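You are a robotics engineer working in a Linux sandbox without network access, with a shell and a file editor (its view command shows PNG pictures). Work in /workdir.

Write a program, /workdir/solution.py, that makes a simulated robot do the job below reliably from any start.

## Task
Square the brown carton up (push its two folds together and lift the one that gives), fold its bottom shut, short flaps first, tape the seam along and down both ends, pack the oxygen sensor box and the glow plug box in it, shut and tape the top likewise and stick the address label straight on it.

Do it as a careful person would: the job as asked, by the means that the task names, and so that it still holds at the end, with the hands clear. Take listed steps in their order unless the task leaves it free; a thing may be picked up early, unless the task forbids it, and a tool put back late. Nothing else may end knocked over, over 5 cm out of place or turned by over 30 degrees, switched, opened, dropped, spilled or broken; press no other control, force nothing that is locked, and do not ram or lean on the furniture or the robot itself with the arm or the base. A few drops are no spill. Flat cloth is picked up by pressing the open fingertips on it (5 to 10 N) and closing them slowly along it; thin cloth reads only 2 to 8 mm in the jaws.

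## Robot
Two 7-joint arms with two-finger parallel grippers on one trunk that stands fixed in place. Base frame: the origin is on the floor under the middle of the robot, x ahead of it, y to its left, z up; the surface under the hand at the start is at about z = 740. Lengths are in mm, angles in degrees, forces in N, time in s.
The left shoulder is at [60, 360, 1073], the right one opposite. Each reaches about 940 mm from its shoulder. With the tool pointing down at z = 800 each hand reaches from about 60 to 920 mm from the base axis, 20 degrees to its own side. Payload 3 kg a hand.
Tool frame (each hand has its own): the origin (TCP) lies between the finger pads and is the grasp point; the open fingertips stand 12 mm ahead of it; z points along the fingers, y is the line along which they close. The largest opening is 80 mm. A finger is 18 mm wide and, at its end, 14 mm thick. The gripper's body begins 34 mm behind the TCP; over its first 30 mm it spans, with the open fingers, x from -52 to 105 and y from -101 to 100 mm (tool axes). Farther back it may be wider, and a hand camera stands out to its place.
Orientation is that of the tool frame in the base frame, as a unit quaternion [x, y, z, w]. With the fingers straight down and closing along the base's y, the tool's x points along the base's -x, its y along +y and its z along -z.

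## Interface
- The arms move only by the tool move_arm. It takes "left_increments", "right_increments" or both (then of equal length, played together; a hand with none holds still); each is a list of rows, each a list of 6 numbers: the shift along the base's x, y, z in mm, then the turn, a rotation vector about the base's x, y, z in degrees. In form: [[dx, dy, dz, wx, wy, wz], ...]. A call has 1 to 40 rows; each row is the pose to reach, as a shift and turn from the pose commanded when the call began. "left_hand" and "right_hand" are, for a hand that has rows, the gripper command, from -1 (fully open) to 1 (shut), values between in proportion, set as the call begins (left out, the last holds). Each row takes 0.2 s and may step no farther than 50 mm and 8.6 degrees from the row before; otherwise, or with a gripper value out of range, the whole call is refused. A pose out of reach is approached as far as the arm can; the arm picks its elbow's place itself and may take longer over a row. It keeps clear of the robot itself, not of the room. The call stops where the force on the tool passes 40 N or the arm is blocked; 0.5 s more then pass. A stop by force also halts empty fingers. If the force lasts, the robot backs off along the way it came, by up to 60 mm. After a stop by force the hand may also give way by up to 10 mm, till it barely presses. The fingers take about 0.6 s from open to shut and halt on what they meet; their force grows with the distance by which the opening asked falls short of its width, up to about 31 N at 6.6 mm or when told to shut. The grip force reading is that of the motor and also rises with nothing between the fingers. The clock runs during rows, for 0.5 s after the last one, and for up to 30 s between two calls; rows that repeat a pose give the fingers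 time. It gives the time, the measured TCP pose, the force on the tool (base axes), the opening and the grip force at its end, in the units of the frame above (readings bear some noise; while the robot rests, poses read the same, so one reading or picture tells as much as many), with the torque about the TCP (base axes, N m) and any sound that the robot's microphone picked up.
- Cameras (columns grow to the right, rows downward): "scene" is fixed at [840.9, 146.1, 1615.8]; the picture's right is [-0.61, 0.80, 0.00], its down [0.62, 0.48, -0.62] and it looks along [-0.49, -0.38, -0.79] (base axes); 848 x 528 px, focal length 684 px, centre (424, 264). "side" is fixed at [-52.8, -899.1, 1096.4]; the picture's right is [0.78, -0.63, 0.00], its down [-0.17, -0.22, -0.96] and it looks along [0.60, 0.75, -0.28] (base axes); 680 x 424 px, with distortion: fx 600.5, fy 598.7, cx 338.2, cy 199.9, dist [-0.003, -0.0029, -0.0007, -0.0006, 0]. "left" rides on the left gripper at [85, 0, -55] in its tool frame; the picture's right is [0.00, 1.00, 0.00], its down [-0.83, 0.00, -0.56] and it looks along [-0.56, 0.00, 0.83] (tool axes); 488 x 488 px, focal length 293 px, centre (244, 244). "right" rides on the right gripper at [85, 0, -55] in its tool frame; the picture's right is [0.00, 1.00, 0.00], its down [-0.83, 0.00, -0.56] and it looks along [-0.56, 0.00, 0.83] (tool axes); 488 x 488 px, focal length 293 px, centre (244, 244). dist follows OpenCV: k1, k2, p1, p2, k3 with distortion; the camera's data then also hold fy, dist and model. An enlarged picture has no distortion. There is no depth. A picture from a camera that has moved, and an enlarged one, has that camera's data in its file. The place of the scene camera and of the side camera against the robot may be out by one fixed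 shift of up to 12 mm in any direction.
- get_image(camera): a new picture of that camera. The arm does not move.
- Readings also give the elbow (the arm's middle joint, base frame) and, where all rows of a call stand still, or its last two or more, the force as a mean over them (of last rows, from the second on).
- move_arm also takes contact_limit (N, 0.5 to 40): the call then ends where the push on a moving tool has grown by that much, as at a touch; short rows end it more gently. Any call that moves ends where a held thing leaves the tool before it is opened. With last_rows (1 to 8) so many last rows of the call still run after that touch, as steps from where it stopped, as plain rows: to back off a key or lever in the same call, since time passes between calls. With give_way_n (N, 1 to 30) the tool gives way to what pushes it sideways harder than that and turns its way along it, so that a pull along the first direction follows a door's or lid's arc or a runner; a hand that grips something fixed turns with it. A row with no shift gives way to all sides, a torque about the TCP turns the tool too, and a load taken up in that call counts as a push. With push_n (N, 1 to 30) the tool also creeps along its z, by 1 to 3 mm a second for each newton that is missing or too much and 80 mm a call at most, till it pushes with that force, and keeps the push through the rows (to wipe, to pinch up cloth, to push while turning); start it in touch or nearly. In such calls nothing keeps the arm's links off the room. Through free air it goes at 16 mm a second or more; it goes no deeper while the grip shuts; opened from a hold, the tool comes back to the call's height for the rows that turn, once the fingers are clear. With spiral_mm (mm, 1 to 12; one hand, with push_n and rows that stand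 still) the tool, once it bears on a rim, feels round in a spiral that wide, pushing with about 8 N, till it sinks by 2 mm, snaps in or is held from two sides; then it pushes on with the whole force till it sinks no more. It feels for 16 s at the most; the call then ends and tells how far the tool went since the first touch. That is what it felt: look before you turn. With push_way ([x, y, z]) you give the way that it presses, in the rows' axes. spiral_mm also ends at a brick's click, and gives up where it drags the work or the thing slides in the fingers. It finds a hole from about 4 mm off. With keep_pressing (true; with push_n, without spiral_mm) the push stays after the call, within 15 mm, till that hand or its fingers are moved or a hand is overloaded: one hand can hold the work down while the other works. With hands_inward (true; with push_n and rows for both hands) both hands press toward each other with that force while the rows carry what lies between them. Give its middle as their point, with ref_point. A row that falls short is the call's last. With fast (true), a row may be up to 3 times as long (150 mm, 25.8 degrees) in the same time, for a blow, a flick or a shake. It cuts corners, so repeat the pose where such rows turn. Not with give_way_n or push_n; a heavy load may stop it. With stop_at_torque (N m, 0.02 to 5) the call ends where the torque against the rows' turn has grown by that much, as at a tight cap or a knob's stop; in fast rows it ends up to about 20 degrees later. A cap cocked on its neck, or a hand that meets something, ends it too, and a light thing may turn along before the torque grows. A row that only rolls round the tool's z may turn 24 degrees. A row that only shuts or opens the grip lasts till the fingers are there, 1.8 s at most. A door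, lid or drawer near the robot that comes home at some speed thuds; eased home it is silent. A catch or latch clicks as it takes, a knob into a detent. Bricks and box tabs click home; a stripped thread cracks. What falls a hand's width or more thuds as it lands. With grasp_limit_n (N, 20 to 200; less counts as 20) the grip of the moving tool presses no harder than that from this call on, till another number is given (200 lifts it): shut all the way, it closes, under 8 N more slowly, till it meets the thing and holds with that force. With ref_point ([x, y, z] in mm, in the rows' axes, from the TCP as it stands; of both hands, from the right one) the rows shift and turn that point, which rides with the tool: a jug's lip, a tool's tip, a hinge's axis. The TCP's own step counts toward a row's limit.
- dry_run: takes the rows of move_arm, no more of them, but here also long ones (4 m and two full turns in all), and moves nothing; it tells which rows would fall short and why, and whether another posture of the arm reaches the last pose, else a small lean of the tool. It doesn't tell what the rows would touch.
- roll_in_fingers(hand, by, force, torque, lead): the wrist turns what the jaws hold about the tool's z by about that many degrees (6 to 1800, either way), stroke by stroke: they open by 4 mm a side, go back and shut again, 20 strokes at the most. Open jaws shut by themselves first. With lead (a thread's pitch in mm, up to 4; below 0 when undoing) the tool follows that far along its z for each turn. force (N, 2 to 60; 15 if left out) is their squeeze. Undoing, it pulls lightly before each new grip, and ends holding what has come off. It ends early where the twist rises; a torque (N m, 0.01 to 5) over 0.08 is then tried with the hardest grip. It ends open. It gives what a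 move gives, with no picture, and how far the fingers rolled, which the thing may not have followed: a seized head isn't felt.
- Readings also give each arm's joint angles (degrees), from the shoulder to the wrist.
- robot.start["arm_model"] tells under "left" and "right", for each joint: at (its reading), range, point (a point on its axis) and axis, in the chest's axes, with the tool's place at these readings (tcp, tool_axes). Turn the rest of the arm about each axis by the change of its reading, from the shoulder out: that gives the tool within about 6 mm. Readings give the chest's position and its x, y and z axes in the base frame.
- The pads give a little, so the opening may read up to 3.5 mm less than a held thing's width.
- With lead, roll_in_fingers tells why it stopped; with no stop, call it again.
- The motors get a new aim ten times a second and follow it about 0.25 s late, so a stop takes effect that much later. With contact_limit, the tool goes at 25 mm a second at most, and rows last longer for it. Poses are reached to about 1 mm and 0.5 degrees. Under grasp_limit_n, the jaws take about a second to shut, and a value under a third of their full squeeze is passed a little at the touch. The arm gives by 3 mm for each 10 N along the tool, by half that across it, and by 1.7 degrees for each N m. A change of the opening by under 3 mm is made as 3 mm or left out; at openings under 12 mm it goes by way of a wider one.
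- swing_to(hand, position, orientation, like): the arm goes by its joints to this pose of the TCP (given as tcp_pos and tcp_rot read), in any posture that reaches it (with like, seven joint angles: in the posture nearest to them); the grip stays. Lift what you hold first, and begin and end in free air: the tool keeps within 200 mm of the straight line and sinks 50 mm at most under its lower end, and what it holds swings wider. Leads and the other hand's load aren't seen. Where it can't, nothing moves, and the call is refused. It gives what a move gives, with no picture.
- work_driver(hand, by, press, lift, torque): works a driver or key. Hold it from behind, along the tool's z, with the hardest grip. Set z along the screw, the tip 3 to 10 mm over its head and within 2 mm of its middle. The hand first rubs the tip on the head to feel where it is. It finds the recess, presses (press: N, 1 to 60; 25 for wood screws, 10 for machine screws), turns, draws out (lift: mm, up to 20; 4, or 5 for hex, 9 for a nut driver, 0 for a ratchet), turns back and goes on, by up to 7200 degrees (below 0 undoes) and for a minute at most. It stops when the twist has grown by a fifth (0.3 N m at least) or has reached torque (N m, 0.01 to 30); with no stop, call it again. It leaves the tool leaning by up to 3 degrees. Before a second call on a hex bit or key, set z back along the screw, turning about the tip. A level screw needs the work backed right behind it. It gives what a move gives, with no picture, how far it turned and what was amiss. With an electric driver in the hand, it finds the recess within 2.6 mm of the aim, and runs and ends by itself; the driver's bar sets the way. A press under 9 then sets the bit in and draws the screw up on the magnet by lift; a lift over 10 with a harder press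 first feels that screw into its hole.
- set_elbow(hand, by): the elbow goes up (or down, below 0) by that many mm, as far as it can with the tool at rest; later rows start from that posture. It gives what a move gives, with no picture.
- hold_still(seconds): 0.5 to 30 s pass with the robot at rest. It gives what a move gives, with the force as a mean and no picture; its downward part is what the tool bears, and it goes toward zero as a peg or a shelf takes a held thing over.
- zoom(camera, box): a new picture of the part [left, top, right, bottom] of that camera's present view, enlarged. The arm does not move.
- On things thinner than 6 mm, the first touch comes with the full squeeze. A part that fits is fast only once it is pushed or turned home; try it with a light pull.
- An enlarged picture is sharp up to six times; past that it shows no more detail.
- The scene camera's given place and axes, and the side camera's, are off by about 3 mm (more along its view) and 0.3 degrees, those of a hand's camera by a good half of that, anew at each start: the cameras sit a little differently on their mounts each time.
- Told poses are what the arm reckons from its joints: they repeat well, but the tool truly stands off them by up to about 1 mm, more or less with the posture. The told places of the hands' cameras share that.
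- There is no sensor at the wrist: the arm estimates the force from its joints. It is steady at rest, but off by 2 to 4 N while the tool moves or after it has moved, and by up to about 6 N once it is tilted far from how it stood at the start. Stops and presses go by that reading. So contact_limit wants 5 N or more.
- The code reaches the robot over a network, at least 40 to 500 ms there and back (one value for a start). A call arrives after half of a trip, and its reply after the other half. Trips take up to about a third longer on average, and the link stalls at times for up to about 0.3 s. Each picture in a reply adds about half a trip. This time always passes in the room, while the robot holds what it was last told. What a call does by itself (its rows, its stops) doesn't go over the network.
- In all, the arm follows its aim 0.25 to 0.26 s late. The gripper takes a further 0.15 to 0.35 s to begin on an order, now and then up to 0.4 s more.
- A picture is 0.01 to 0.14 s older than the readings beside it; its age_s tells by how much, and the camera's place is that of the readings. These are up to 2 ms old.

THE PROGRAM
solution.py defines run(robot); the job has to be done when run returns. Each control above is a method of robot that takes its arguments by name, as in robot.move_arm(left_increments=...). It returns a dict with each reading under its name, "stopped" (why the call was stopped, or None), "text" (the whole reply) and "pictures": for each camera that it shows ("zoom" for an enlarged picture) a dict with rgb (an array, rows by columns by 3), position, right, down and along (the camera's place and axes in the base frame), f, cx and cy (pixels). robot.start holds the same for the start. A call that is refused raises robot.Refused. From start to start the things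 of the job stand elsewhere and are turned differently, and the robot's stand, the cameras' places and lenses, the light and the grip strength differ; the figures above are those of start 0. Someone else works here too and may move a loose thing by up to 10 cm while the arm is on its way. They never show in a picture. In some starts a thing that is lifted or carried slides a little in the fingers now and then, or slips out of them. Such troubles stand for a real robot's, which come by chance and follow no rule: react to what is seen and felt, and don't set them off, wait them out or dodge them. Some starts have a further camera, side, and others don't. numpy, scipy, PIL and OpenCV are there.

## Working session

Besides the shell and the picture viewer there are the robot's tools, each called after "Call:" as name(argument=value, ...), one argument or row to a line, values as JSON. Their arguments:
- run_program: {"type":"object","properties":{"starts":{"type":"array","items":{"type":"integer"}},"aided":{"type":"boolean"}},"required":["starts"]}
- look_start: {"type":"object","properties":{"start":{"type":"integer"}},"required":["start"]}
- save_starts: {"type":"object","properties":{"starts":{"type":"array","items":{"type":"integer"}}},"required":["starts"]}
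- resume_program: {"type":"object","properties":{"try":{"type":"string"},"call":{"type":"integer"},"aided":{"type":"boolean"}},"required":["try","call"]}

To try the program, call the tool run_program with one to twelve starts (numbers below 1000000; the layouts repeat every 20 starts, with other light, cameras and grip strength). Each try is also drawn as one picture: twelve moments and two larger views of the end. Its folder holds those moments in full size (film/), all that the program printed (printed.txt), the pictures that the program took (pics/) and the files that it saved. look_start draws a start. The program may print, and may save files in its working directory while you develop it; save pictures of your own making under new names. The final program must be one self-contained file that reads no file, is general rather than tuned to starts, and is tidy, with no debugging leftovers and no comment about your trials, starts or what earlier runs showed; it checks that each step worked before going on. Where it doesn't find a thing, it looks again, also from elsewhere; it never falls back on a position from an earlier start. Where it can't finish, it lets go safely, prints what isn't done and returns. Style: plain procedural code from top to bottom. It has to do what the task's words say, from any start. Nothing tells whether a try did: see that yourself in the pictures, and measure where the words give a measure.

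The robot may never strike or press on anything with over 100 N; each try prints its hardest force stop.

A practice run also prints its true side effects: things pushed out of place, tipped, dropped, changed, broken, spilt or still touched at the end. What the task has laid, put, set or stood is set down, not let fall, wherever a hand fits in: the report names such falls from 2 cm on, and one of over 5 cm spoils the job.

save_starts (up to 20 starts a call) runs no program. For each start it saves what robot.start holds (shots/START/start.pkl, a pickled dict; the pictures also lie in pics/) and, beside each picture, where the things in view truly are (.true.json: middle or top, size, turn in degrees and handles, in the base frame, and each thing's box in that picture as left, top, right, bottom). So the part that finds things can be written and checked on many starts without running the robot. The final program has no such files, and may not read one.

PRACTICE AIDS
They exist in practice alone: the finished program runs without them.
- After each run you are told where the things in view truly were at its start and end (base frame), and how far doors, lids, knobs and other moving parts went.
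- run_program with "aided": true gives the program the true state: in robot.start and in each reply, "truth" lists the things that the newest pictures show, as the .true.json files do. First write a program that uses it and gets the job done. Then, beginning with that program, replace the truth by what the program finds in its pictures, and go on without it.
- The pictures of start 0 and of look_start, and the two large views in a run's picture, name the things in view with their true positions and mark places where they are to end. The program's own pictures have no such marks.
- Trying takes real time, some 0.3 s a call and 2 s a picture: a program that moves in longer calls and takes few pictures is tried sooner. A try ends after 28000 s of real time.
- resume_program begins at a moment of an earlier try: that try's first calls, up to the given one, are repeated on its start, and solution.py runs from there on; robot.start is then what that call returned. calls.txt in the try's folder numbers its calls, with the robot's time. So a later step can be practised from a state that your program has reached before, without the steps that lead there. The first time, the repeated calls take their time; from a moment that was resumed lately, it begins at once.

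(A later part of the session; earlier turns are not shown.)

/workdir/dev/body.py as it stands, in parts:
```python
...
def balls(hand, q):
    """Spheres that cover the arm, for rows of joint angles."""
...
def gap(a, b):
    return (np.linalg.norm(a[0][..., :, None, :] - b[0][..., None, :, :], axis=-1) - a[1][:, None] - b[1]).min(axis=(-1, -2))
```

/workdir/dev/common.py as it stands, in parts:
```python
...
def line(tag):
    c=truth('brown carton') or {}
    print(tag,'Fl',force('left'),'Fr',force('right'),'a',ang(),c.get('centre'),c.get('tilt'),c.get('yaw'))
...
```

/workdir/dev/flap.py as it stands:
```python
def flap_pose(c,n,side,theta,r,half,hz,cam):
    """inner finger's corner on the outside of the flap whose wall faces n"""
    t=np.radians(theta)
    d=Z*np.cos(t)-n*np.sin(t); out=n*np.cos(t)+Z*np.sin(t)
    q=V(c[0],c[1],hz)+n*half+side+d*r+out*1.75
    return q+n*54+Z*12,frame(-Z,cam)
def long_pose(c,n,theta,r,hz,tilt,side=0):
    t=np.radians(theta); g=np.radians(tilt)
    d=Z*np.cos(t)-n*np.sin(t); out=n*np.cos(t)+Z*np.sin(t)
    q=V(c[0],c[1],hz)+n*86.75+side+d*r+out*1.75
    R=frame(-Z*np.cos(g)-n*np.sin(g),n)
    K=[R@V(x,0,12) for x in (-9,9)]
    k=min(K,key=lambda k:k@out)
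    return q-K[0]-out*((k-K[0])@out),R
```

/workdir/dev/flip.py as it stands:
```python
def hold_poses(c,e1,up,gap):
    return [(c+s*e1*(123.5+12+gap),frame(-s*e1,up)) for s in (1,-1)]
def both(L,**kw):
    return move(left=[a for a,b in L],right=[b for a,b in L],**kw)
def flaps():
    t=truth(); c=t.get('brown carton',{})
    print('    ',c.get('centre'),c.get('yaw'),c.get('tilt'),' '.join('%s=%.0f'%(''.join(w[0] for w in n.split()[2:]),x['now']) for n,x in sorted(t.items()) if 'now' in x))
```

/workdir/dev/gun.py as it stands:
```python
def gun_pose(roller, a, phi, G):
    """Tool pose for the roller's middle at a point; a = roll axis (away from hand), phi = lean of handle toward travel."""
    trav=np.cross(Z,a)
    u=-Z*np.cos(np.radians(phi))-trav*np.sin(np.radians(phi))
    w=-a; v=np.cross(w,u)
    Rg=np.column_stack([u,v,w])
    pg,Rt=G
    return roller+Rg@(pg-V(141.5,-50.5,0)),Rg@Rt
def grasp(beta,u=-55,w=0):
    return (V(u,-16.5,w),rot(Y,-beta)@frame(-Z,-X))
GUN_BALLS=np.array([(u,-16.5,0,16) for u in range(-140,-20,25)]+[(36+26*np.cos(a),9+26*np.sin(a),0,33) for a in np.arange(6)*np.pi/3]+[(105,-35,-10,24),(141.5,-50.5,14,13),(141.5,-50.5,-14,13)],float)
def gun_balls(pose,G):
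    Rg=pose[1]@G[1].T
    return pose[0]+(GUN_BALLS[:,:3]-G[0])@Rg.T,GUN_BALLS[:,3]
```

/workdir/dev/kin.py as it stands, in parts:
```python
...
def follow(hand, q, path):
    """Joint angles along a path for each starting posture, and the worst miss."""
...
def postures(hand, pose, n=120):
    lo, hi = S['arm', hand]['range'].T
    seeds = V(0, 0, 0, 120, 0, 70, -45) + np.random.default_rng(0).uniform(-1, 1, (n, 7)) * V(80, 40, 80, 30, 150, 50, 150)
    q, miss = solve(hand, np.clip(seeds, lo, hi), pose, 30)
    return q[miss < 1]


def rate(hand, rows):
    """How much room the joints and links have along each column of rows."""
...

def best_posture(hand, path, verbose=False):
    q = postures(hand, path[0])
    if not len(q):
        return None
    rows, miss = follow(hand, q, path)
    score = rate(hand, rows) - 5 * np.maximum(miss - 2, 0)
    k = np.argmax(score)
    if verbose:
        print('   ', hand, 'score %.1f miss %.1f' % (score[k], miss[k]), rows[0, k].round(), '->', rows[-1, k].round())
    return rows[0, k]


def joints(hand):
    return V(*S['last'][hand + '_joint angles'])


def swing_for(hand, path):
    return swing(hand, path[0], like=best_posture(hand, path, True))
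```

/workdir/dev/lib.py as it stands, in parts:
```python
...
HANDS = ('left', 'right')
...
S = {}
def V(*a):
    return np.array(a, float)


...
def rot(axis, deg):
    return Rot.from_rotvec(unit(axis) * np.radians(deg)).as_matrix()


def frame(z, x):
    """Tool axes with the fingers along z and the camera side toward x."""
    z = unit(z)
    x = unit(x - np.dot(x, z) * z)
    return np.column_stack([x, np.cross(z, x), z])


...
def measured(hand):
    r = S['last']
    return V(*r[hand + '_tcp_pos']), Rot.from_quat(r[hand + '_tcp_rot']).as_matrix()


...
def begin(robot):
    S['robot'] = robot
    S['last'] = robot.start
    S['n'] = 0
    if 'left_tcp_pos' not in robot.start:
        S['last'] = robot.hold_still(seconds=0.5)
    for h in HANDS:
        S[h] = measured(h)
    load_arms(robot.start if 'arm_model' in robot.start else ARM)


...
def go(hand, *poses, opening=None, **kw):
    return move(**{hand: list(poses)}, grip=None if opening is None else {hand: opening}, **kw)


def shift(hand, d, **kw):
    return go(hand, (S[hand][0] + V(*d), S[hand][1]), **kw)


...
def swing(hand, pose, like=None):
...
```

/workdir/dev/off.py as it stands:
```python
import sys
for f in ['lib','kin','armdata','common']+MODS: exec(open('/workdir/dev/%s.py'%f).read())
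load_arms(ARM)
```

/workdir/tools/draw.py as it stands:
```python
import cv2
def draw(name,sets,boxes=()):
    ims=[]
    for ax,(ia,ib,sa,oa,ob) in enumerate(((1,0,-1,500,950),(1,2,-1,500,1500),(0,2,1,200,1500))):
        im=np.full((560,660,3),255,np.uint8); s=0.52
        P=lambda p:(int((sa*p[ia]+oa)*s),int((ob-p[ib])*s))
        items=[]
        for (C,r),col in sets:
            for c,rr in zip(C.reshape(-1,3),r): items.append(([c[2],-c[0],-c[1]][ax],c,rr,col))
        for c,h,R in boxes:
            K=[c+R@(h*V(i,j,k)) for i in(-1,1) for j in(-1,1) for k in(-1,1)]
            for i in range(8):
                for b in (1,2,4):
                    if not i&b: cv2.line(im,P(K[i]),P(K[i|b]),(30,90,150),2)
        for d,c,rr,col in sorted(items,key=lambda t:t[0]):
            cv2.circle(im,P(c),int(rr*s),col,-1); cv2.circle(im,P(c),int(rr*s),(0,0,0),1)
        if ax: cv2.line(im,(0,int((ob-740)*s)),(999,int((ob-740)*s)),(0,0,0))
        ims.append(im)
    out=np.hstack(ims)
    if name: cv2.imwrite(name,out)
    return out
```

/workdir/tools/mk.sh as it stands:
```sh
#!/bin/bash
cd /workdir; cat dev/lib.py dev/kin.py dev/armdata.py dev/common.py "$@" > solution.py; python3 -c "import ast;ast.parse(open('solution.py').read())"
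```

Call:
resume_program(
  try="023_start4",
  call=53,
  aided=true,
)

```text
start 4: the program crashed; ended at 156 s after 3 calls; force stops 0; side effects: none; picture: runs/025_start4/film.png
truly, at the start (base frame, mm): brown carton middle [370.0, -165.0, 742.0], turned -90.0 degrees; oxygen sensor box middle [310.0, 40.0, 760.0], turned -2.0 degrees; brown carton inside top [325.0, -165.0, 828.0], turned -90.0 degrees; glow plug box middle [283.0, 150.0, 757.0], turned -118.0 degrees; address label middle [485.0, 90.0, 815.0], turned -90.0 degrees; brown carton back top flap middle [464.0, -335.0, 752.0], turned to 0.0 degrees (shut 90.0, open 0.0); leaflet middle [769.0, -250.0, 873.0], turned -90.0 degrees; brown carton back wall middle [370.0, -335.0, 752.0], turned to 178.0 degrees (shut 90.0, open 0.0); red tape gun middle [384.0, -586.0, 769.0], turned 10.0 degrees; brown carton front top flap middle [464.0, -165.0, 742.0], turned to 0.0 degrees (shut 90.0, open 0.0); label feeder middle [511.0, 90.0, 777.0], turned -90.0 degrees; brown carton left top flap middle [460.0, -130.0, 749.0], turned to 0.0 degrees (shut 90.0, open 0.0); brown carton back bottom flap middle [276.0, -335.0, 752.0], turned to 0.0 degrees (shut 90.0, open 0.0); brown carton left wall middle [370.0, -130.0, 749.0], turned to 2.0 degrees (shut 90.0, open 0.0); brown carton front bottom flap middle [276.0, -165.0, 742.0], turned to 0.0 degrees (shut 90.0, open 0.0)
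truly, at the end (base frame, mm): brown carton middle [395.0, -272.0, 876.0], turned -75.0 degrees; oxygen sensor box middle [310.0, 40.0, 760.0], turned -2.0 degrees; brown carton inside top [479.0, -250.0, 921.0], turned -75.0 degrees; glow plug box middle [283.0, 150.0, 757.0], turned -118.0 degrees; address label middle [482.0, 99.0, 815.0], turned -93.0 degrees; brown carton front bottom flap middle [395.0, -272.0, 970.0], turned to 0.2 degrees (shut 90.0, open 0.0); brown carton right bottom flap middle [499.0, -330.0, 939.0], turned to 68.7 degrees (shut 90.0, open 0.0); brown carton left bottom flap middle [458.0, -172.0, 939.0], turned to 68.6 degrees (shut 90.0, open 0.0); brown carton back bottom flap middle [563.0, -229.0, 970.0], turned to 0.0 degrees (shut 90.0, open 0.0); brown carton right wall middle [510.0, -368.0, 876.0], turned to 89.8 degrees (shut 90.0, open 0.0); brown carton left wall middle [448.0, -133.0, 876.0], turned to 89.8 degrees (shut 90.0, open 0.0); brown carton back wall middle [563.0, -229.0, 876.0], turned to 90.2 degrees (shut 90.0, open 0.0); brown carton front top flap middle [395.0, -272.0, 783.0], turned to 1.1 degrees (shut 90.0, open 0.0); brown carton right top flap middle [509.0, -369.0, 787.0], turned to 0.0 degrees (shut 90.0, open 0.0); brown carton left top flap middle [448.0, -133.0, 787.0], turned to 0.0 degrees (shut 90.0, open 0.0); brown carton back top flap middle [562.0, -229.0, 783.0], turned to 0.4 degrees (shut 90.0, open 0.0)
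truly, parts that move: brown carton back top flap turns from 90 (shut) to 0 (open) degrees: 0 at the start, 0 to 0.4 on the way, 0.4 at the end; brown carton back wall turns from 90 (shut) to 0 (open) degrees: 178 at the start, 90.2 to 178 on the way, 90.2 at the end; brown carton front top flap turns from 90 (shut) to 0 (open) degrees: 0 at the start, 0 to 1.1 on the way, 1.1 at the end; brown carton left top flap turns from 90 (shut) to 0 (open) degrees: 0 at the start, 0 to 0 on the way, 0 at the end; brown carton back bottom flap turns from 90 (shut) to 0 (open) degrees: 0 at the start, 0 to 0 on the way, 0 at the end; brown carton left wall turns from 90 (shut) to 0 (open) degrees: 2 at the start, 2 to 89.8 on the way, 89.8 at the end; brown carton front bottom flap turns from 90 (shut) to 0 (open) degrees: 0 at the start, 0 to 0.2 on the way, 0.2 at the end; brown carton left bottom flap turns from 90 (shut) to 0 (open) degrees: 68.6 at the start, 68.6 to 68.6 on the way, 68.6 at the end
    right score 5.1 miss 0.0 [  7. -43.   7. 154.   5.  69.  -5.] -> [  7. -19.   9. 166.   8.  19.  -6.]
Traceback (most recent call last):
  File "solution.py", line 345, in run
    for i,h in ((1,'right'),(0,'left')): swing_for(h,[high[i],P(-10)[i],P(90)[i]])
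                                         ~~~~~~~~~^^^^^^^^^^^^^^^^^^^^^^^^^^^^^^^^
  File "solution.py", line 292, in swing_for
    return swing(hand, path[0], like=best_posture(hand, path, True))
  File "solution.py", line 115, in swing
    r = S['last'] = S['robot'].swing_to(hand=hand, position=[float(v) for v in pose[0]], orientation=[float(v) for v in Rot.from_matrix(pose[1]).as_quat()], **kw)
                    ~~~~~~~~~~~~~~~~~~~^^^^^^^^^^^^^^^^^^^^^^^^^^^^^^^^^^^^^^^^^^^^^^^^^^^^^^^^^^^^^^^^^^^^^^^^^^^^^^^^^^^^^^^^^^^^^^^^^^^^^^^^^^^^^^^^^^^^^^^^^^^
Refused: it found no way there; nothing moved
```

```bash
cd /workdir; python3 - <<'E'
s=open('dev/kin.py').read()
s=s.replace("""    return swing(hand, path[0], like=best_posture(hand, path, True))""","""    try:
        return swing(hand, path[0], like=best_posture(hand, path, True))
    except S['robot'].Refused as e:
        print('  swing refused', hand, e, joints(hand), measured(hand)[0], path[0][0])
        return go(hand, path[0])""")
open('dev/kin.py','w').write(s)
E
tools/mk.sh dev/flip.py dev/flap.py dev/gun.py dev/e12.py
```

```text
(no output)
```

Call:
resume_program(
  try="023_start4",
  call=53,
  aided=true,
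)

```text
start 4: the program crashed; ended at 161 s after 5 calls; force stops 0; side effects: none; picture: runs/026_start4/film.png
truly, at the start (base frame, mm): brown carton middle [370.0, -165.0, 742.0], turned -90.0 degrees; oxygen sensor box middle [310.0, 40.0, 760.0], turned -2.0 degrees; brown carton inside top [325.0, -165.0, 828.0], turned -90.0 degrees; glow plug box middle [283.0, 150.0, 757.0], turned -118.0 degrees; address label middle [485.0, 90.0, 815.0], turned -90.0 degrees; brown carton back top flap middle [464.0, -335.0, 752.0], turned to 0.0 degrees (shut 90.0, open 0.0); leaflet middle [769.0, -250.0, 873.0], turned -90.0 degrees; brown carton back wall middle [370.0, -335.0, 752.0], turned to 178.0 degrees (shut 90.0, open 0.0); red tape gun middle [384.0, -586.0, 769.0], turned 10.0 degrees; brown carton front top flap middle [464.0, -165.0, 742.0], turned to 0.0 degrees (shut 90.0, open 0.0); label feeder middle [511.0, 90.0, 777.0], turned -90.0 degrees; brown carton left top flap middle [460.0, -130.0, 749.0], turned to 0.0 degrees (shut 90.0, open 0.0); brown carton back bottom flap middle [276.0, -335.0, 752.0], turned to 0.0 degrees (shut 90.0, open 0.0); brown carton left wall middle [370.0, -130.0, 749.0], turned to 2.0 degrees (shut 90.0, open 0.0); brown carton front bottom flap middle [276.0, -165.0, 742.0], turned to 0.0 degrees (shut 90.0, open 0.0)
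truly, at the end (base frame, mm): brown carton middle [395.0, -272.0, 876.0], turned -75.0 degrees; oxygen sensor box middle [310.0, 40.0, 760.0], turned -2.0 degrees; brown carton inside top [479.0, -250.0, 921.0], turned -75.0 degrees; glow plug box middle [283.0, 150.0, 757.0], turned -118.0 degrees; address label middle [482.0, 99.0, 815.0], turned -93.0 degrees; brown carton front bottom flap middle [395.0, -272.0, 970.0], turned to 0.2 degrees (shut 90.0, open 0.0); brown carton right bottom flap middle [499.0, -330.0, 939.0], turned to 68.7 degrees (shut 90.0, open 0.0); brown carton left bottom flap middle [458.0, -172.0, 939.0], turned to 68.6 degrees (shut 90.0, open 0.0); brown carton back bottom flap middle [563.0, -229.0, 970.0], turned to 0.0 degrees (shut 90.0, open 0.0); brown carton left wall middle [448.0, -133.0, 876.0], turned to 89.8 degrees (shut 90.0, open 0.0); brown carton right wall middle [510.0, -368.0, 876.0], turned to 89.8 degrees (shut 90.0, open 0.0); brown carton back wall middle [563.0, -229.0, 876.0], turned to 90.2 degrees (shut 90.0, open 0.0); brown carton front top flap middle [395.0, -272.0, 783.0], turned to 1.1 degrees (shut 90.0, open 0.0); brown carton right top flap middle [509.0, -369.0, 787.0], turned to 0.0 degrees (shut 90.0, open 0.0); brown carton left top flap middle [448.0, -133.0, 787.0], turned to 0.0 degrees (shut 90.0, open 0.0); brown carton back top flap middle [562.0, -229.0, 783.0], turned to 0.4 degrees (shut 90.0, open 0.0)
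truly, parts that move: brown carton back top flap turns from 90 (shut) to 0 (open) degrees: 0 at the start, 0 to 0.4 on the way, 0.4 at the end; brown carton back wall turns from 90 (shut) to 0 (open) degrees: 178 at the start, 90.2 to 178 on the way, 90.2 at the end; brown carton front top flap turns from 90 (shut) to 0 (open) degrees: 0 at the start, 0 to 1.1 on the way, 1.1 at the end; brown carton left top flap turns from 90 (shut) to 0 (open) degrees: 0 at the start, 0 to 0 on the way, 0 at the end; brown carton back bottom flap turns from 90 (shut) to 0 (open) degrees: 0 at the start, 0 to 0 on the way, 0 at the end; brown carton left wall turns from 90 (shut) to 0 (open) degrees: 2 at the start, 2 to 89.8 on the way, 89.8 at the end; brown carton front bottom flap turns from 90 (shut) to 0 (open) degrees: 0 at the start, 0 to 0.2 on the way, 0.2 at the end; brown carton left bottom flap turns from 90 (shut) to 0 (open) degrees: 68.6 at the start, 68.6 to 68.6 on the way, 68.6 at the end
    right score 5.1 miss 0.0 [  7. -43.   7. 154.   5.  69.  -5.] -> [  7. -19.   9. 166.   8.  19.  -6.]
  swing refused left it found no way there; nothing moved [ 17.3  -5.9  20.1 110.    2.3  75.5  51.8] [ 476.6   29.2 1171.8] [ 589.8 -220.8 1089.9]
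  short left [ 534.3  -96.2 1130.1] [ 581.1 -201.6 1096.2] ['left hand out of reach, approached as far as the arm can: row 14 (row 14: joint 7 at its end (1 is at the shoulder); short by 9.0 mm and 6.0 degrees)']
Traceback (most recent call last):
  File "solution.py", line 293, in swing_for
    return swing(hand, path[0], like=best_posture(hand, path, True))
  File "solution.py", line 115, in swing
    r = S['last'] = S['robot'].swing_to(hand=hand, position=[float(v) for v in pose[0]], orientation=[float(v) for v in Rot.from_matrix(pose[1]).as_quat()], **kw)
                    ~~~~~~~~~~~~~~~~~~~^^^^^^^^^^^^^^^^^^^^^^^^^^^^^^^^^^^^^^^^^^^^^^^^^^^^^^^^^^^^^^^^^^^^^^^^^^^^^^^^^^^^^^^^^^^^^^^^^^^^^^^^^^^^^^^^^^^^^^^^^^^
Refused: it found no way there; nothing moved

During handling of the above exception, another exception occurred:

Traceback (most recent call last):
  File "solution.py", line 349, in run
    for i,h in ((1,'right'),(0,'left')): swing_for(h,[high[i],P(-10)[i],P(90)[i]])
                                         ~~~~~~~~~^^^^^^^^^^^^^^^^^^^^^^^^^^^^^^^^
  File "solution.py", line 296, in swing_for
    return go(hand, path[0])
  File "solution.py", line 102, in go
    return move(**{hand: list(poses)}, grip=None if opening is None else {hand: opening}, **kw)
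  File "solution.py", line 86, in move
    r = S['last'] = S['robot'].move_arm(**args)
                    ~~~~~~~~~~~~~~~~~~~^^^^^^^^
Refused: row 1 steps farther than a row can; nothing moved
```

```bash
cd /workdir
python3 - <<'E'
s=open('dev/kin.py').read()
a=s.index('def best_posture'); b=s.index('def joints')
s=s[:a]+'''def best_posture(hand, path, verbose=False, avoid=None):
    q = postures(hand, path[0])
    if not len(q):
        print('   no posture', hand, path[0][0])
        return None
    rows, miss = follow(hand, q, path)
    score = rate(hand, rows) - 5 * np.maximum(miss - 2, 0)
    room = np.zeros(len(q))
    if avoid is not None:
        room = gap(balls(hand, rows.reshape(-1, 7)), avoid).reshape(len(rows), -1).min(axis=0)
        score += np.minimum(room - 40, 0) / 2
    k = np.argmax(score)
    if verbose:
        print('   ', hand, 'score %.1f miss %.1f room %.0f' % (score[k], miss[k], room[k]), rows[0, k].round(), '->', rows[-1, k].round())
    S['plan', hand] = rows[:, k]
    return rows[0, k]


def swept(hand):
    c, r = balls(hand, S['plan', hand][::3])
    return c.reshape(-1, 3), np.tile(r, len(c))


'''+s[b:]
s=s.replace("def swing_for(hand, path):","def swing_for(hand, path, avoid=None):").replace("best_posture(hand, path, True))","best_posture(hand, path, True, avoid))")
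open('dev/kin.py','w').write(s)
s=open('dev/lib.py').read()
s=s.replace("""                S[h] = measured(h)
        if r['stopped']:""","""                S[h] = measured(h)
                return r
        if r['stopped']:""")
open('dev/lib.py','w').write(s)
E
sed -i 's#dev/kin.py dev/armdata.py#dev/kin.py dev/body.py dev/armdata.py#' tools/mk.sh; sed -i "s/'kin','armdata'/'kin','body','armdata'/" dev/off.py
cat > dev/e12.py <<'E'
def run(robot):
    begin(robot)
    c=V(370,-279,829); e1=Y; up=rot(Y,-30)@Z; off=V(-10,0,55); az=-10
    c1=V(420,-235,877)
    path=[]
    for a in np.linspace(0,90,10):
        Q=rot(Z,az*a/90)@rot(Y,a); cc=c+(c1-c)*a/90; cc[2]=740+15+137*np.sin(np.radians(a))+89*np.cos(np.radians(a))+10
        path.append(hold_poses(cc+Q@off,Q@e1,Q@up,-3.5))
    near=hold_poses(c+off,e1,up,30)
    high=hold_poses(c+off+Z*150,e1,up,50)
    for i,h in enumerate(HANDS): swing_for(h,[high[i],near[i]]+[p[i] for p in path])
    both([near,hold_poses(c+off,e1,up,3)],grip={'left':45,'right':45})
    both([hold_poses(c+off,e1,up,-3.5)],step=3)
    both(path,step=15,turn=4)
    e1=Q@e1
    both([hold_poses(c1+Q@off,e1,Q@up,-3.5)],step=5); line('down')
    both([hold_poses(c1+Q@off,e1,Q@up,6)],step=5)
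    both([hold_poses(c1+Q@off+Z*60,e1,Q@up,10),hold_poses(c1+Q@off+Z*220,e1,Q@up,60)]); flaps()
    c=V(420,-235,0); e2=np.cross(e1,Z)
    P=lambda th,r=62,dz=0:[(lambda p:(p[0]+Z*dz,p[1]))(flap_pose(c,s*e1,e2*30,th,r,121.75,923,-e2)) for s in (1,-1)]
    high=P(-10,dz=90)
    for i,h in enumerate(HANDS): swing_for(h,[high[i],P(-10)[i],P(90)[i]])
    both([P(-10)],grip={'left':80,'right':80})
    both([P(t) for t in np.linspace(-10,120,15)[1:]],step=10); flaps()
    both([P(t) for t in np.linspace(120,50,6)[1:]]+[P(50,dz=120)],step=15); flaps()
    P=lambda th,r=56,dz=0:[(lambda p:(p[0]+Z*dz,p[1]))(long_pose(c,s*e2,th,r,927,np.interp(th,[0,90],[10,30] if s>0 else [5,20]),-s*e1*25)) for s in (-1,1)]
    high=P(-15,dz=100)
    shift('right',(50,-100,30))
    swing_for('left',[high[0],P(-10)[0],P(90)[0]])
    swing_for('right',[high[1],P(-10)[1],P(90)[1]],swept('left'))
    both([P(-10)],grip={'left':80,'right':80}); line('near')
    prev=-10
    for top in (30,60,80,90):
        both([P(t) for t in np.linspace(prev,top,6)[1:]],step=10); line('at %d'%top); flaps(); prev=top
    both([P(t) for t in np.linspace(90,30,6)[1:]],step=10); line('back'); flaps()
    both([P(30,dz=120)]); flaps()
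    G=grasp(25,-60,3); g=V(384,-586,769); Rg=rot(Z,10); gp=(g+Rg@G[0],Rg@G[1])
    swing_for('right',[(gp[0]+Z*300,gp[1]),gp])
    H=lambda z:(V(c[0],c[1],z+12)-e1*70,frame(-Z,e1))
    swing_for('left',[H(1080),H(930)])
    go('left',H(1010),opening=80); 
    for z,o in ((970,80),(955,50),(945,40),(935,34),(930,34),(926,34)):
        go('left',H(z),opening=o,step=6); line('z%d'%z); flaps()
E
tools/mk.sh dev/flip.py dev/flap.py dev/gun.py dev/e12.py
```

```text
(no output)
```

Call:
resume_program(
  try="012_start4",
  call=28,
  aided=true,
)

```text
start 4: the program ran to its end; ended at 154 s after 32 calls; force stops 8, the hardest at 62 N; side effects: order carton back bottom is still touched; order carton front bottom is still touched; picture: runs/027_start4/film.png
truly, at the start (base frame, mm): brown carton middle [370.0, -165.0, 742.0], turned -90.0 degrees; oxygen sensor box middle [310.0, 40.0, 760.0], turned -2.0 degrees; brown carton inside top [325.0, -165.0, 828.0], turned -90.0 degrees; glow plug box middle [283.0, 150.0, 757.0], turned -118.0 degrees; address label middle [485.0, 90.0, 815.0], turned -90.0 degrees; brown carton back top flap middle [464.0, -335.0, 752.0], turned to 0.0 degrees (shut 90.0, open 0.0); leaflet middle [769.0, -250.0, 873.0], turned -90.0 degrees; brown carton back wall middle [370.0, -335.0, 752.0], turned to 178.0 degrees (shut 90.0, open 0.0); red tape gun middle [384.0, -586.0, 769.0], turned 10.0 degrees; brown carton front top flap middle [464.0, -165.0, 742.0], turned to 0.0 degrees (shut 90.0, open 0.0); label feeder middle [511.0, 90.0, 777.0], turned -90.0 degrees; brown carton left top flap middle [460.0, -130.0, 749.0], turned to 0.0 degrees (shut 90.0, open 0.0); brown carton back bottom flap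 middle [276.0, -335.0, 752.0], turned to 0.0 degrees (shut 90.0, open 0.0); brown carton left wall middle [370.0, -130.0, 749.0], turned to 2.0 degrees (shut 90.0, open 0.0); brown carton front bottom flap middle [276.0, -165.0, 742.0], turned to 0.0 degrees (shut 90.0, open 0.0)
truly, at the end (base frame, mm): brown carton middle [353.0, -214.0, 876.0], turned -106.0 degrees; oxygen sensor box middle [310.0, 40.0, 760.0], turned -2.0 degrees; brown carton inside top [437.0, -239.0, 921.0], turned -106.0 degrees; glow plug box middle [283.0, 150.0, 757.0], turned -118.0 degrees; address label middle [485.0, 90.0, 815.0], turned -90.0 degrees; brown carton right bottom flap middle [413.0, -319.0, 942.0], turned to 64.8 degrees (shut 90.0, open 0.0); brown carton front bottom flap middle [354.0, -214.0, 970.0], turned to 0.2 degrees (shut 90.0, open 0.0); brown carton right wall middle [402.0, -356.0, 876.0], turned to 89.5 degrees (shut 90.0, open 0.0); brown carton back bottom flap middle [520.0, -265.0, 970.0], turned to -0.5 degrees (shut 90.0, open 0.0); brown carton back wall middle [520.0, -264.0, 876.0], turned to 90.5 degrees (shut 90.0, open 0.0); brown carton left bottom flap middle [460.0, -160.0, 942.0], turned to 64.6 degrees (shut 90.0, open 0.0); brown carton right top flap middle [402.0, -356.0, 787.0], turned to 0.0 degrees (shut 90.0, open 0.0); brown carton left wall middle [471.0, -122.0, 876.0], turned to 89.5 degrees (shut 90.0, open 0.0); brown carton front top flap middle [354.0, -214.0, 783.0], turned to 0.2 degrees (shut 90.0, open 0.0); brown carton back top flap middle [519.0, -264.0, 783.0], turned to 1.2 degrees (shut 90.0, open 0.0); brown carton left top flap middle [471.0, -122.0, 787.0], turned to 0.0 degrees (shut 90.0, open 0.0)
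truly, parts that move: brown carton back top flap turns from 90 (shut) to 0 (open) degrees: 0 at the start, 0 to 1.7 on the way, 1.2 at the end; brown carton back wall turns from 90 (shut) to 0 (open) degrees: 178 at the start, 89.3 to 178 on the way, 90.5 at the end; brown carton front top flap turns from 90 (shut) to 0 (open) degrees: 0 at the start, -0.6 to 1.2 on the way, 0.2 at the end; brown carton left top flap turns from 90 (shut) to 0 (open) degrees: 0 at the start, 0 to 0 on the way, 0 at the end; brown carton back bottom flap turns from 90 (shut) to 0 (open) degrees: 0 at the start, -0.6 to 5.4 on the way, -0.5 at the end; brown carton left wall turns from 90 (shut) to 0 (open) degrees: 2 at the start, 2 to 90.7 on the way, 89.5 at the end; brown carton front bottom flap turns from 90 (shut) to 0 (open) degrees: 0 at the start, 0 to 5.4 on the way, 0.2 at the end; brown carton right wall turns from 90 (shut) to 0 (open) degrees: 90.3 at the start, 89.5 to 90.7 on the way, 89.5 at the end
9.9 [332.0, -217.0, 876.0] 90 -103.0
     [332.0, -217.0, 876.0] -103.0 90 bbf=5 btf=0 bw=90 fbf=5 ftf=1 lbf=65 ltf=0 lw=90 rbf=65 rtf=0 rw=90
  stopped: stopped in row 3 (left hand): the force on the tool passed its limit at 61 N (the readings are from after the stop); the commanded pose is now the measured one
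back Fl [-5.2  1.4  0.2] Fr [ 5.2 -1.9  2.3] a 89.9 [331.0, -217.0, 876.0] 90 -104.0
     [331.0, -217.0, 876.0] -104.0 90 bbf=5 btf=0 bw=90 fbf=5 ftf=1 lbf=65 ltf=0 lw=90 rbf=65 rtf=0 rw=90
     [353.0, -214.0, 876.0] -106.0 90 bbf=1 btf=1 bw=90 fbf=1 ftf=0 lbf=65 ltf=0 lw=90 rbf=65 rtf=0 rw=90
    right score 1.2 miss 0.1 room 0 [-62. -40.  10. 158.  36.  55. -83.] -> [ -49.   17.    7.  152.  103.   18. -154.]
    left score 5.7 miss 0.0 room 0 [ 50.  43.  22.  54. -15.  85. -32.] -> [ 48.  46.  21.  71. -17.  66. -30.]
z970 Fl [1.  0.1 0.6] Fr [-1.5 -0.7  1.5] a 89.5 [353.0, -214.0, 876.0] 90 -106.0
     [353.0, -214.0, 876.0] -106.0 90 bbf=1 btf=1 bw=90 fbf=1 ftf=0 lbf=65 ltf=0 lw=90 rbf=65 rtf=0 rw=90
z955 Fl [ 0.6  4.2 18.1] Fr [-1.5 -0.7  1.4] a 89.5 [353.0, -214.0, 876.0] 90 -106.0
     [353.0, -214.0, 876.0] -106.0 90 bbf=0 btf=1 bw=90 fbf=2 ftf=-0 lbf=65 ltf=0 lw=90 rbf=65 rtf=0 rw=90
z945 Fl [ 1.2  6.5 32.8] Fr [-1.5 -0.8  1.5] a 89.5 [354.0, -214.0, 876.0] 90 -106.0
     [354.0, -214.0, 876.0] -106.0 90 bbf=0 btf=2 bw=90 fbf=2 ftf=-0 lbf=65 ltf=0 lw=90 rbf=65 rtf=0 rw=90
  stopped: stopped in row 2 (left hand): the force on the tool passed its limit at 47 N (the readings are from after the stop); the commanded pose is now the measured one
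z935 Fl [0.4 0.4 1.7] Fr [-1.2 -0.5  1.3] a 89.5 [354.0, -214.0, 877.0] 90 -106.0
     [354.0, -214.0, 877.0] -106.0 90 bbf=-0 btf=2 bw=90 fbf=1 ftf=-1 lbf=65 ltf=0 lw=90 rbf=65 rtf=0 rw=90
  stopped: stopped in row 7 (left hand): the force on the tool passed its limit at 44 N (the readings are from after the stop); the commanded pose is now the measured one
z930 Fl [0.4 2.1 2.8] Fr [-1.6 -0.8  1. ] a 89.5 [354.0, -214.0, 876.0] 90 -106.0
     [354.0, -214.0, 876.0] -106.0 90 bbf=-1 btf=1 bw=90 fbf=0 ftf=-0 lbf=65 ltf=0 lw=90 rbf=65 rtf=0 rw=90
  stopped: stopped in row 6 (left hand): the force on the tool passed its limit at 47 N (the readings are from after the stop); the commanded pose is now the measured one
z926 Fl [-0.6  1.6  4.8] Fr [-2.2 -0.5  1.1] a 89.5 [353.0, -214.0, 876.0] 90 -106.0
     [353.0, -214.0, 876.0] -106.0 90 bbf=-0 btf=1 bw=90 fbf=0 ftf=0 lbf=65 ltf=0 lw=90 rbf=65 rtf=0 rw=90
```

```bash
cd /workdir; head -26 runs/027_start4/printed.txt | cut -c1-170; tail -33 runs/027_start4/calls.txt | tr '\n' ';'; ls runs/027_start4/film
```

```text
    left score 10.4 miss 0.0 room 0 [ 20.  -0.  23. 147. 128.  68.  -4.] -> [ 13.  37.  20. 115. 102.  71.  85.]
    right score 12.3 miss 0.0 room 0 [-26.   7. -25. 138.  47. 118.  -7.] -> [-13.  24. -20. 139.  72. 104.  75.]
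down Fl [ 2.8 10.7  4.6] Fr [-1.1 -4.9  4. ] a 90.7 [335.0, -221.0, 877.0] 90 -100.0
     [334.0, -221.0, 876.0] -100.0 90 bbf=0 bw=90 fbf=0 lbf=0 ltf=0 lw=90 rbf=0 rtf=0 rw=90
    left score 13.1 miss 0.0 room 0 [ 18.   8.  28. 107.  -4.  66.  37.] -> [ 26.  26.  26. 106. -14.  51.  49.]
    right score 12.1 miss 0.0 room 0 [ -5. -34.  -5. 149.  -3.  65.   2.] -> [  0. -17.   1. 160.   0.  37.  11.]
     [335.0, -220.0, 876.0] -100.0 90 bbf=0 btf=0 bw=90 fbf=0 ftf=1 lbf=124 ltf=0 lw=90 rbf=125 rtf=0 rw=90
     [335.0, -220.0, 876.0] -100.0 90 bbf=0 btf=0 bw=90 fbf=0 ftf=1 lbf=65 ltf=0 lw=90 rbf=65 rtf=0 rw=90
    left score 12.9 miss 0.0 room 0 [ 29.  10.  39. 106. -12.  64.  63.] -> [ 37.  24.  27. 112. -42.  41.  82.]
    right score 9.7 miss 0.0 room 41 [  86.  -26.  -69.  122.  -20.   78. -143.] -> [ 108.  -25.  -97.  132.  -13.   74. -147.]
near Fl [ 2.   1.  -0.6] Fr [-1.1 -1.7  1.2] a 89.8 [335.0, -220.0, 876.0] 90 -100.0
  stopped: stopped in row 5 (right hand): the force on the tool passed its limit at 48 N (the readings are from after the stop); the commanded pose is now the measured on
at 30 Fl [-2.9 -0.2  0.4] Fr [ 2.8 -1.4  1. ] a 89.9 [333.0, -219.0, 876.0] 90 -102.0
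     [333.0, -219.0, 876.0] -102.0 90 bbf=5 btf=0 bw=90 fbf=5 ftf=1 lbf=65 ltf=0 lw=90 rbf=65 rtf=0 rw=90
  stopped: stopped in row 3 (left hand): the force on the tool passed its limit at 59 N (the readings are from after the stop); the commanded pose is now the measured one
at 60 Fl [-3.7  0.7  0.9] Fr [ 3.  -0.3  3. ] a 89.9 [333.0, -218.0, 876.0] 90 -102.0
     [333.0, -218.0, 876.0] -102.0 90 bbf=5 btf=0 bw=90 fbf=5 ftf=1 lbf=65 ltf=0 lw=90 rbf=65 rtf=0 rw=90
  stopped: stopped in row 4 (left hand): the force on the tool passed its limit at 62 N (the readings are from after the stop); the commanded pose is now the measured one
at 80 Fl [-5.2  2.   1.7] Fr [ 3.2 -1.1  0.7] a 89.9 [332.0, -218.0, 876.0] 90 -103.0
     [332.0, -218.0, 876.0] -103.0 90 bbf=5 btf=0 bw=90 fbf=5 ftf=1 lbf=65 ltf=0 lw=90 rbf=65 rtf=0 rw=90
  stopped: stopped in row 4 (left hand): the force on the tool passed its limit at 58 N (the readings are from after the stop); the commanded pose is now the measured one
at 90 Fl [-3.9  2.   1.8] Fr [ 3.  -0.6  2.6] a 89.9 [332.0, -217.0, 876.0] 90 -103.0
     [332.0, -217.0, 876.0] -103.0 90 bbf=5 btf=0 bw=90 fbf=5 ftf=1 lbf=65 ltf=0 lw=90 rbf=65 rtf=0 rw=90
  stopped: stopped in row 3 (left hand): the force on the tool passed its limit at 61 N (the readings are from after the stop); the commanded pose is now the measured one
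back Fl [-5.2  1.4  0.2] Fr [ 5.2 -1.9  2.3] a 89.9 [331.0, -217.0, 876.0] 90 -104.0
     [331.0, -217.0, 876.0] -104.0 90 bbf=5 btf=0 bw=90 fbf=5 ftf=1 lbf=65 ltf=0 lw=90 rbf=65 rtf=0 rw=90
28 73.0 s hold_still;29 76.5 s swing_to;30 79.9 s swing_to;31 82.1 s move_arm;32 83.5 s move_arm;33 90.2 s move_arm;34 92.0 s move_arm;35 93.2 s move_arm;36 95.5 s move_arm;37 99.0 s swing_to;38 102.3 s swing_to;39 103.7 s move_arm;40 110.2 s move_arm;41 114.6 s move_arm;42 116.2 s move_arm;43 117.8 s swing_to;44 122.3 s swing_to;45 124.1 s move_arm;46 126.0 s move_arm;47 127.5 s move_arm;48 128.9 s move_arm;49 130.4 s move_arm;50 131.8 s move_arm;51 133.7 s move_arm;52 138.7 s swing_to;53 142.0 s swing_to;54 143.3 s move_arm;55 145.5 s move_arm;56 146.9 s move_arm;57 148.2 s move_arm;58 149.4 s move_arm;59 151.5 s move_arm;60 153.5 s move_arm;00_52s.png
01_73s.png
02_80s.png
03_90s.png
04_96s.png
05_102s.png
06_116s.png
07_122s.png
08_129s.png
09_139s.png
10_147s.png
11_154s.png
```

```bash
cd /workdir; ls dev runs | head -100
```

```text
dev:
armdata.py
body.py
common.py
e1.py
e10.py
e11.py
e12.py
e2.py
e3.py
e4.py
e5.py
e6.py
e7.py
e8.py
e9.py
flap.py
flip.py
gun.py
kin.py
lib.py
off.py
sq.py

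runs:
002_start0
003_start1
004_start0
005_start4
006_start4
007_start4
008_start4
009_start4
010_start4
011_start4
012_start4
013_start3
014_start3
015_start4
016_start4
017_start4
018_start4
019_start4
020_start4
021_start4
022_start4
023_start4
024_start4
025_start4
026_start4
027_start4
```

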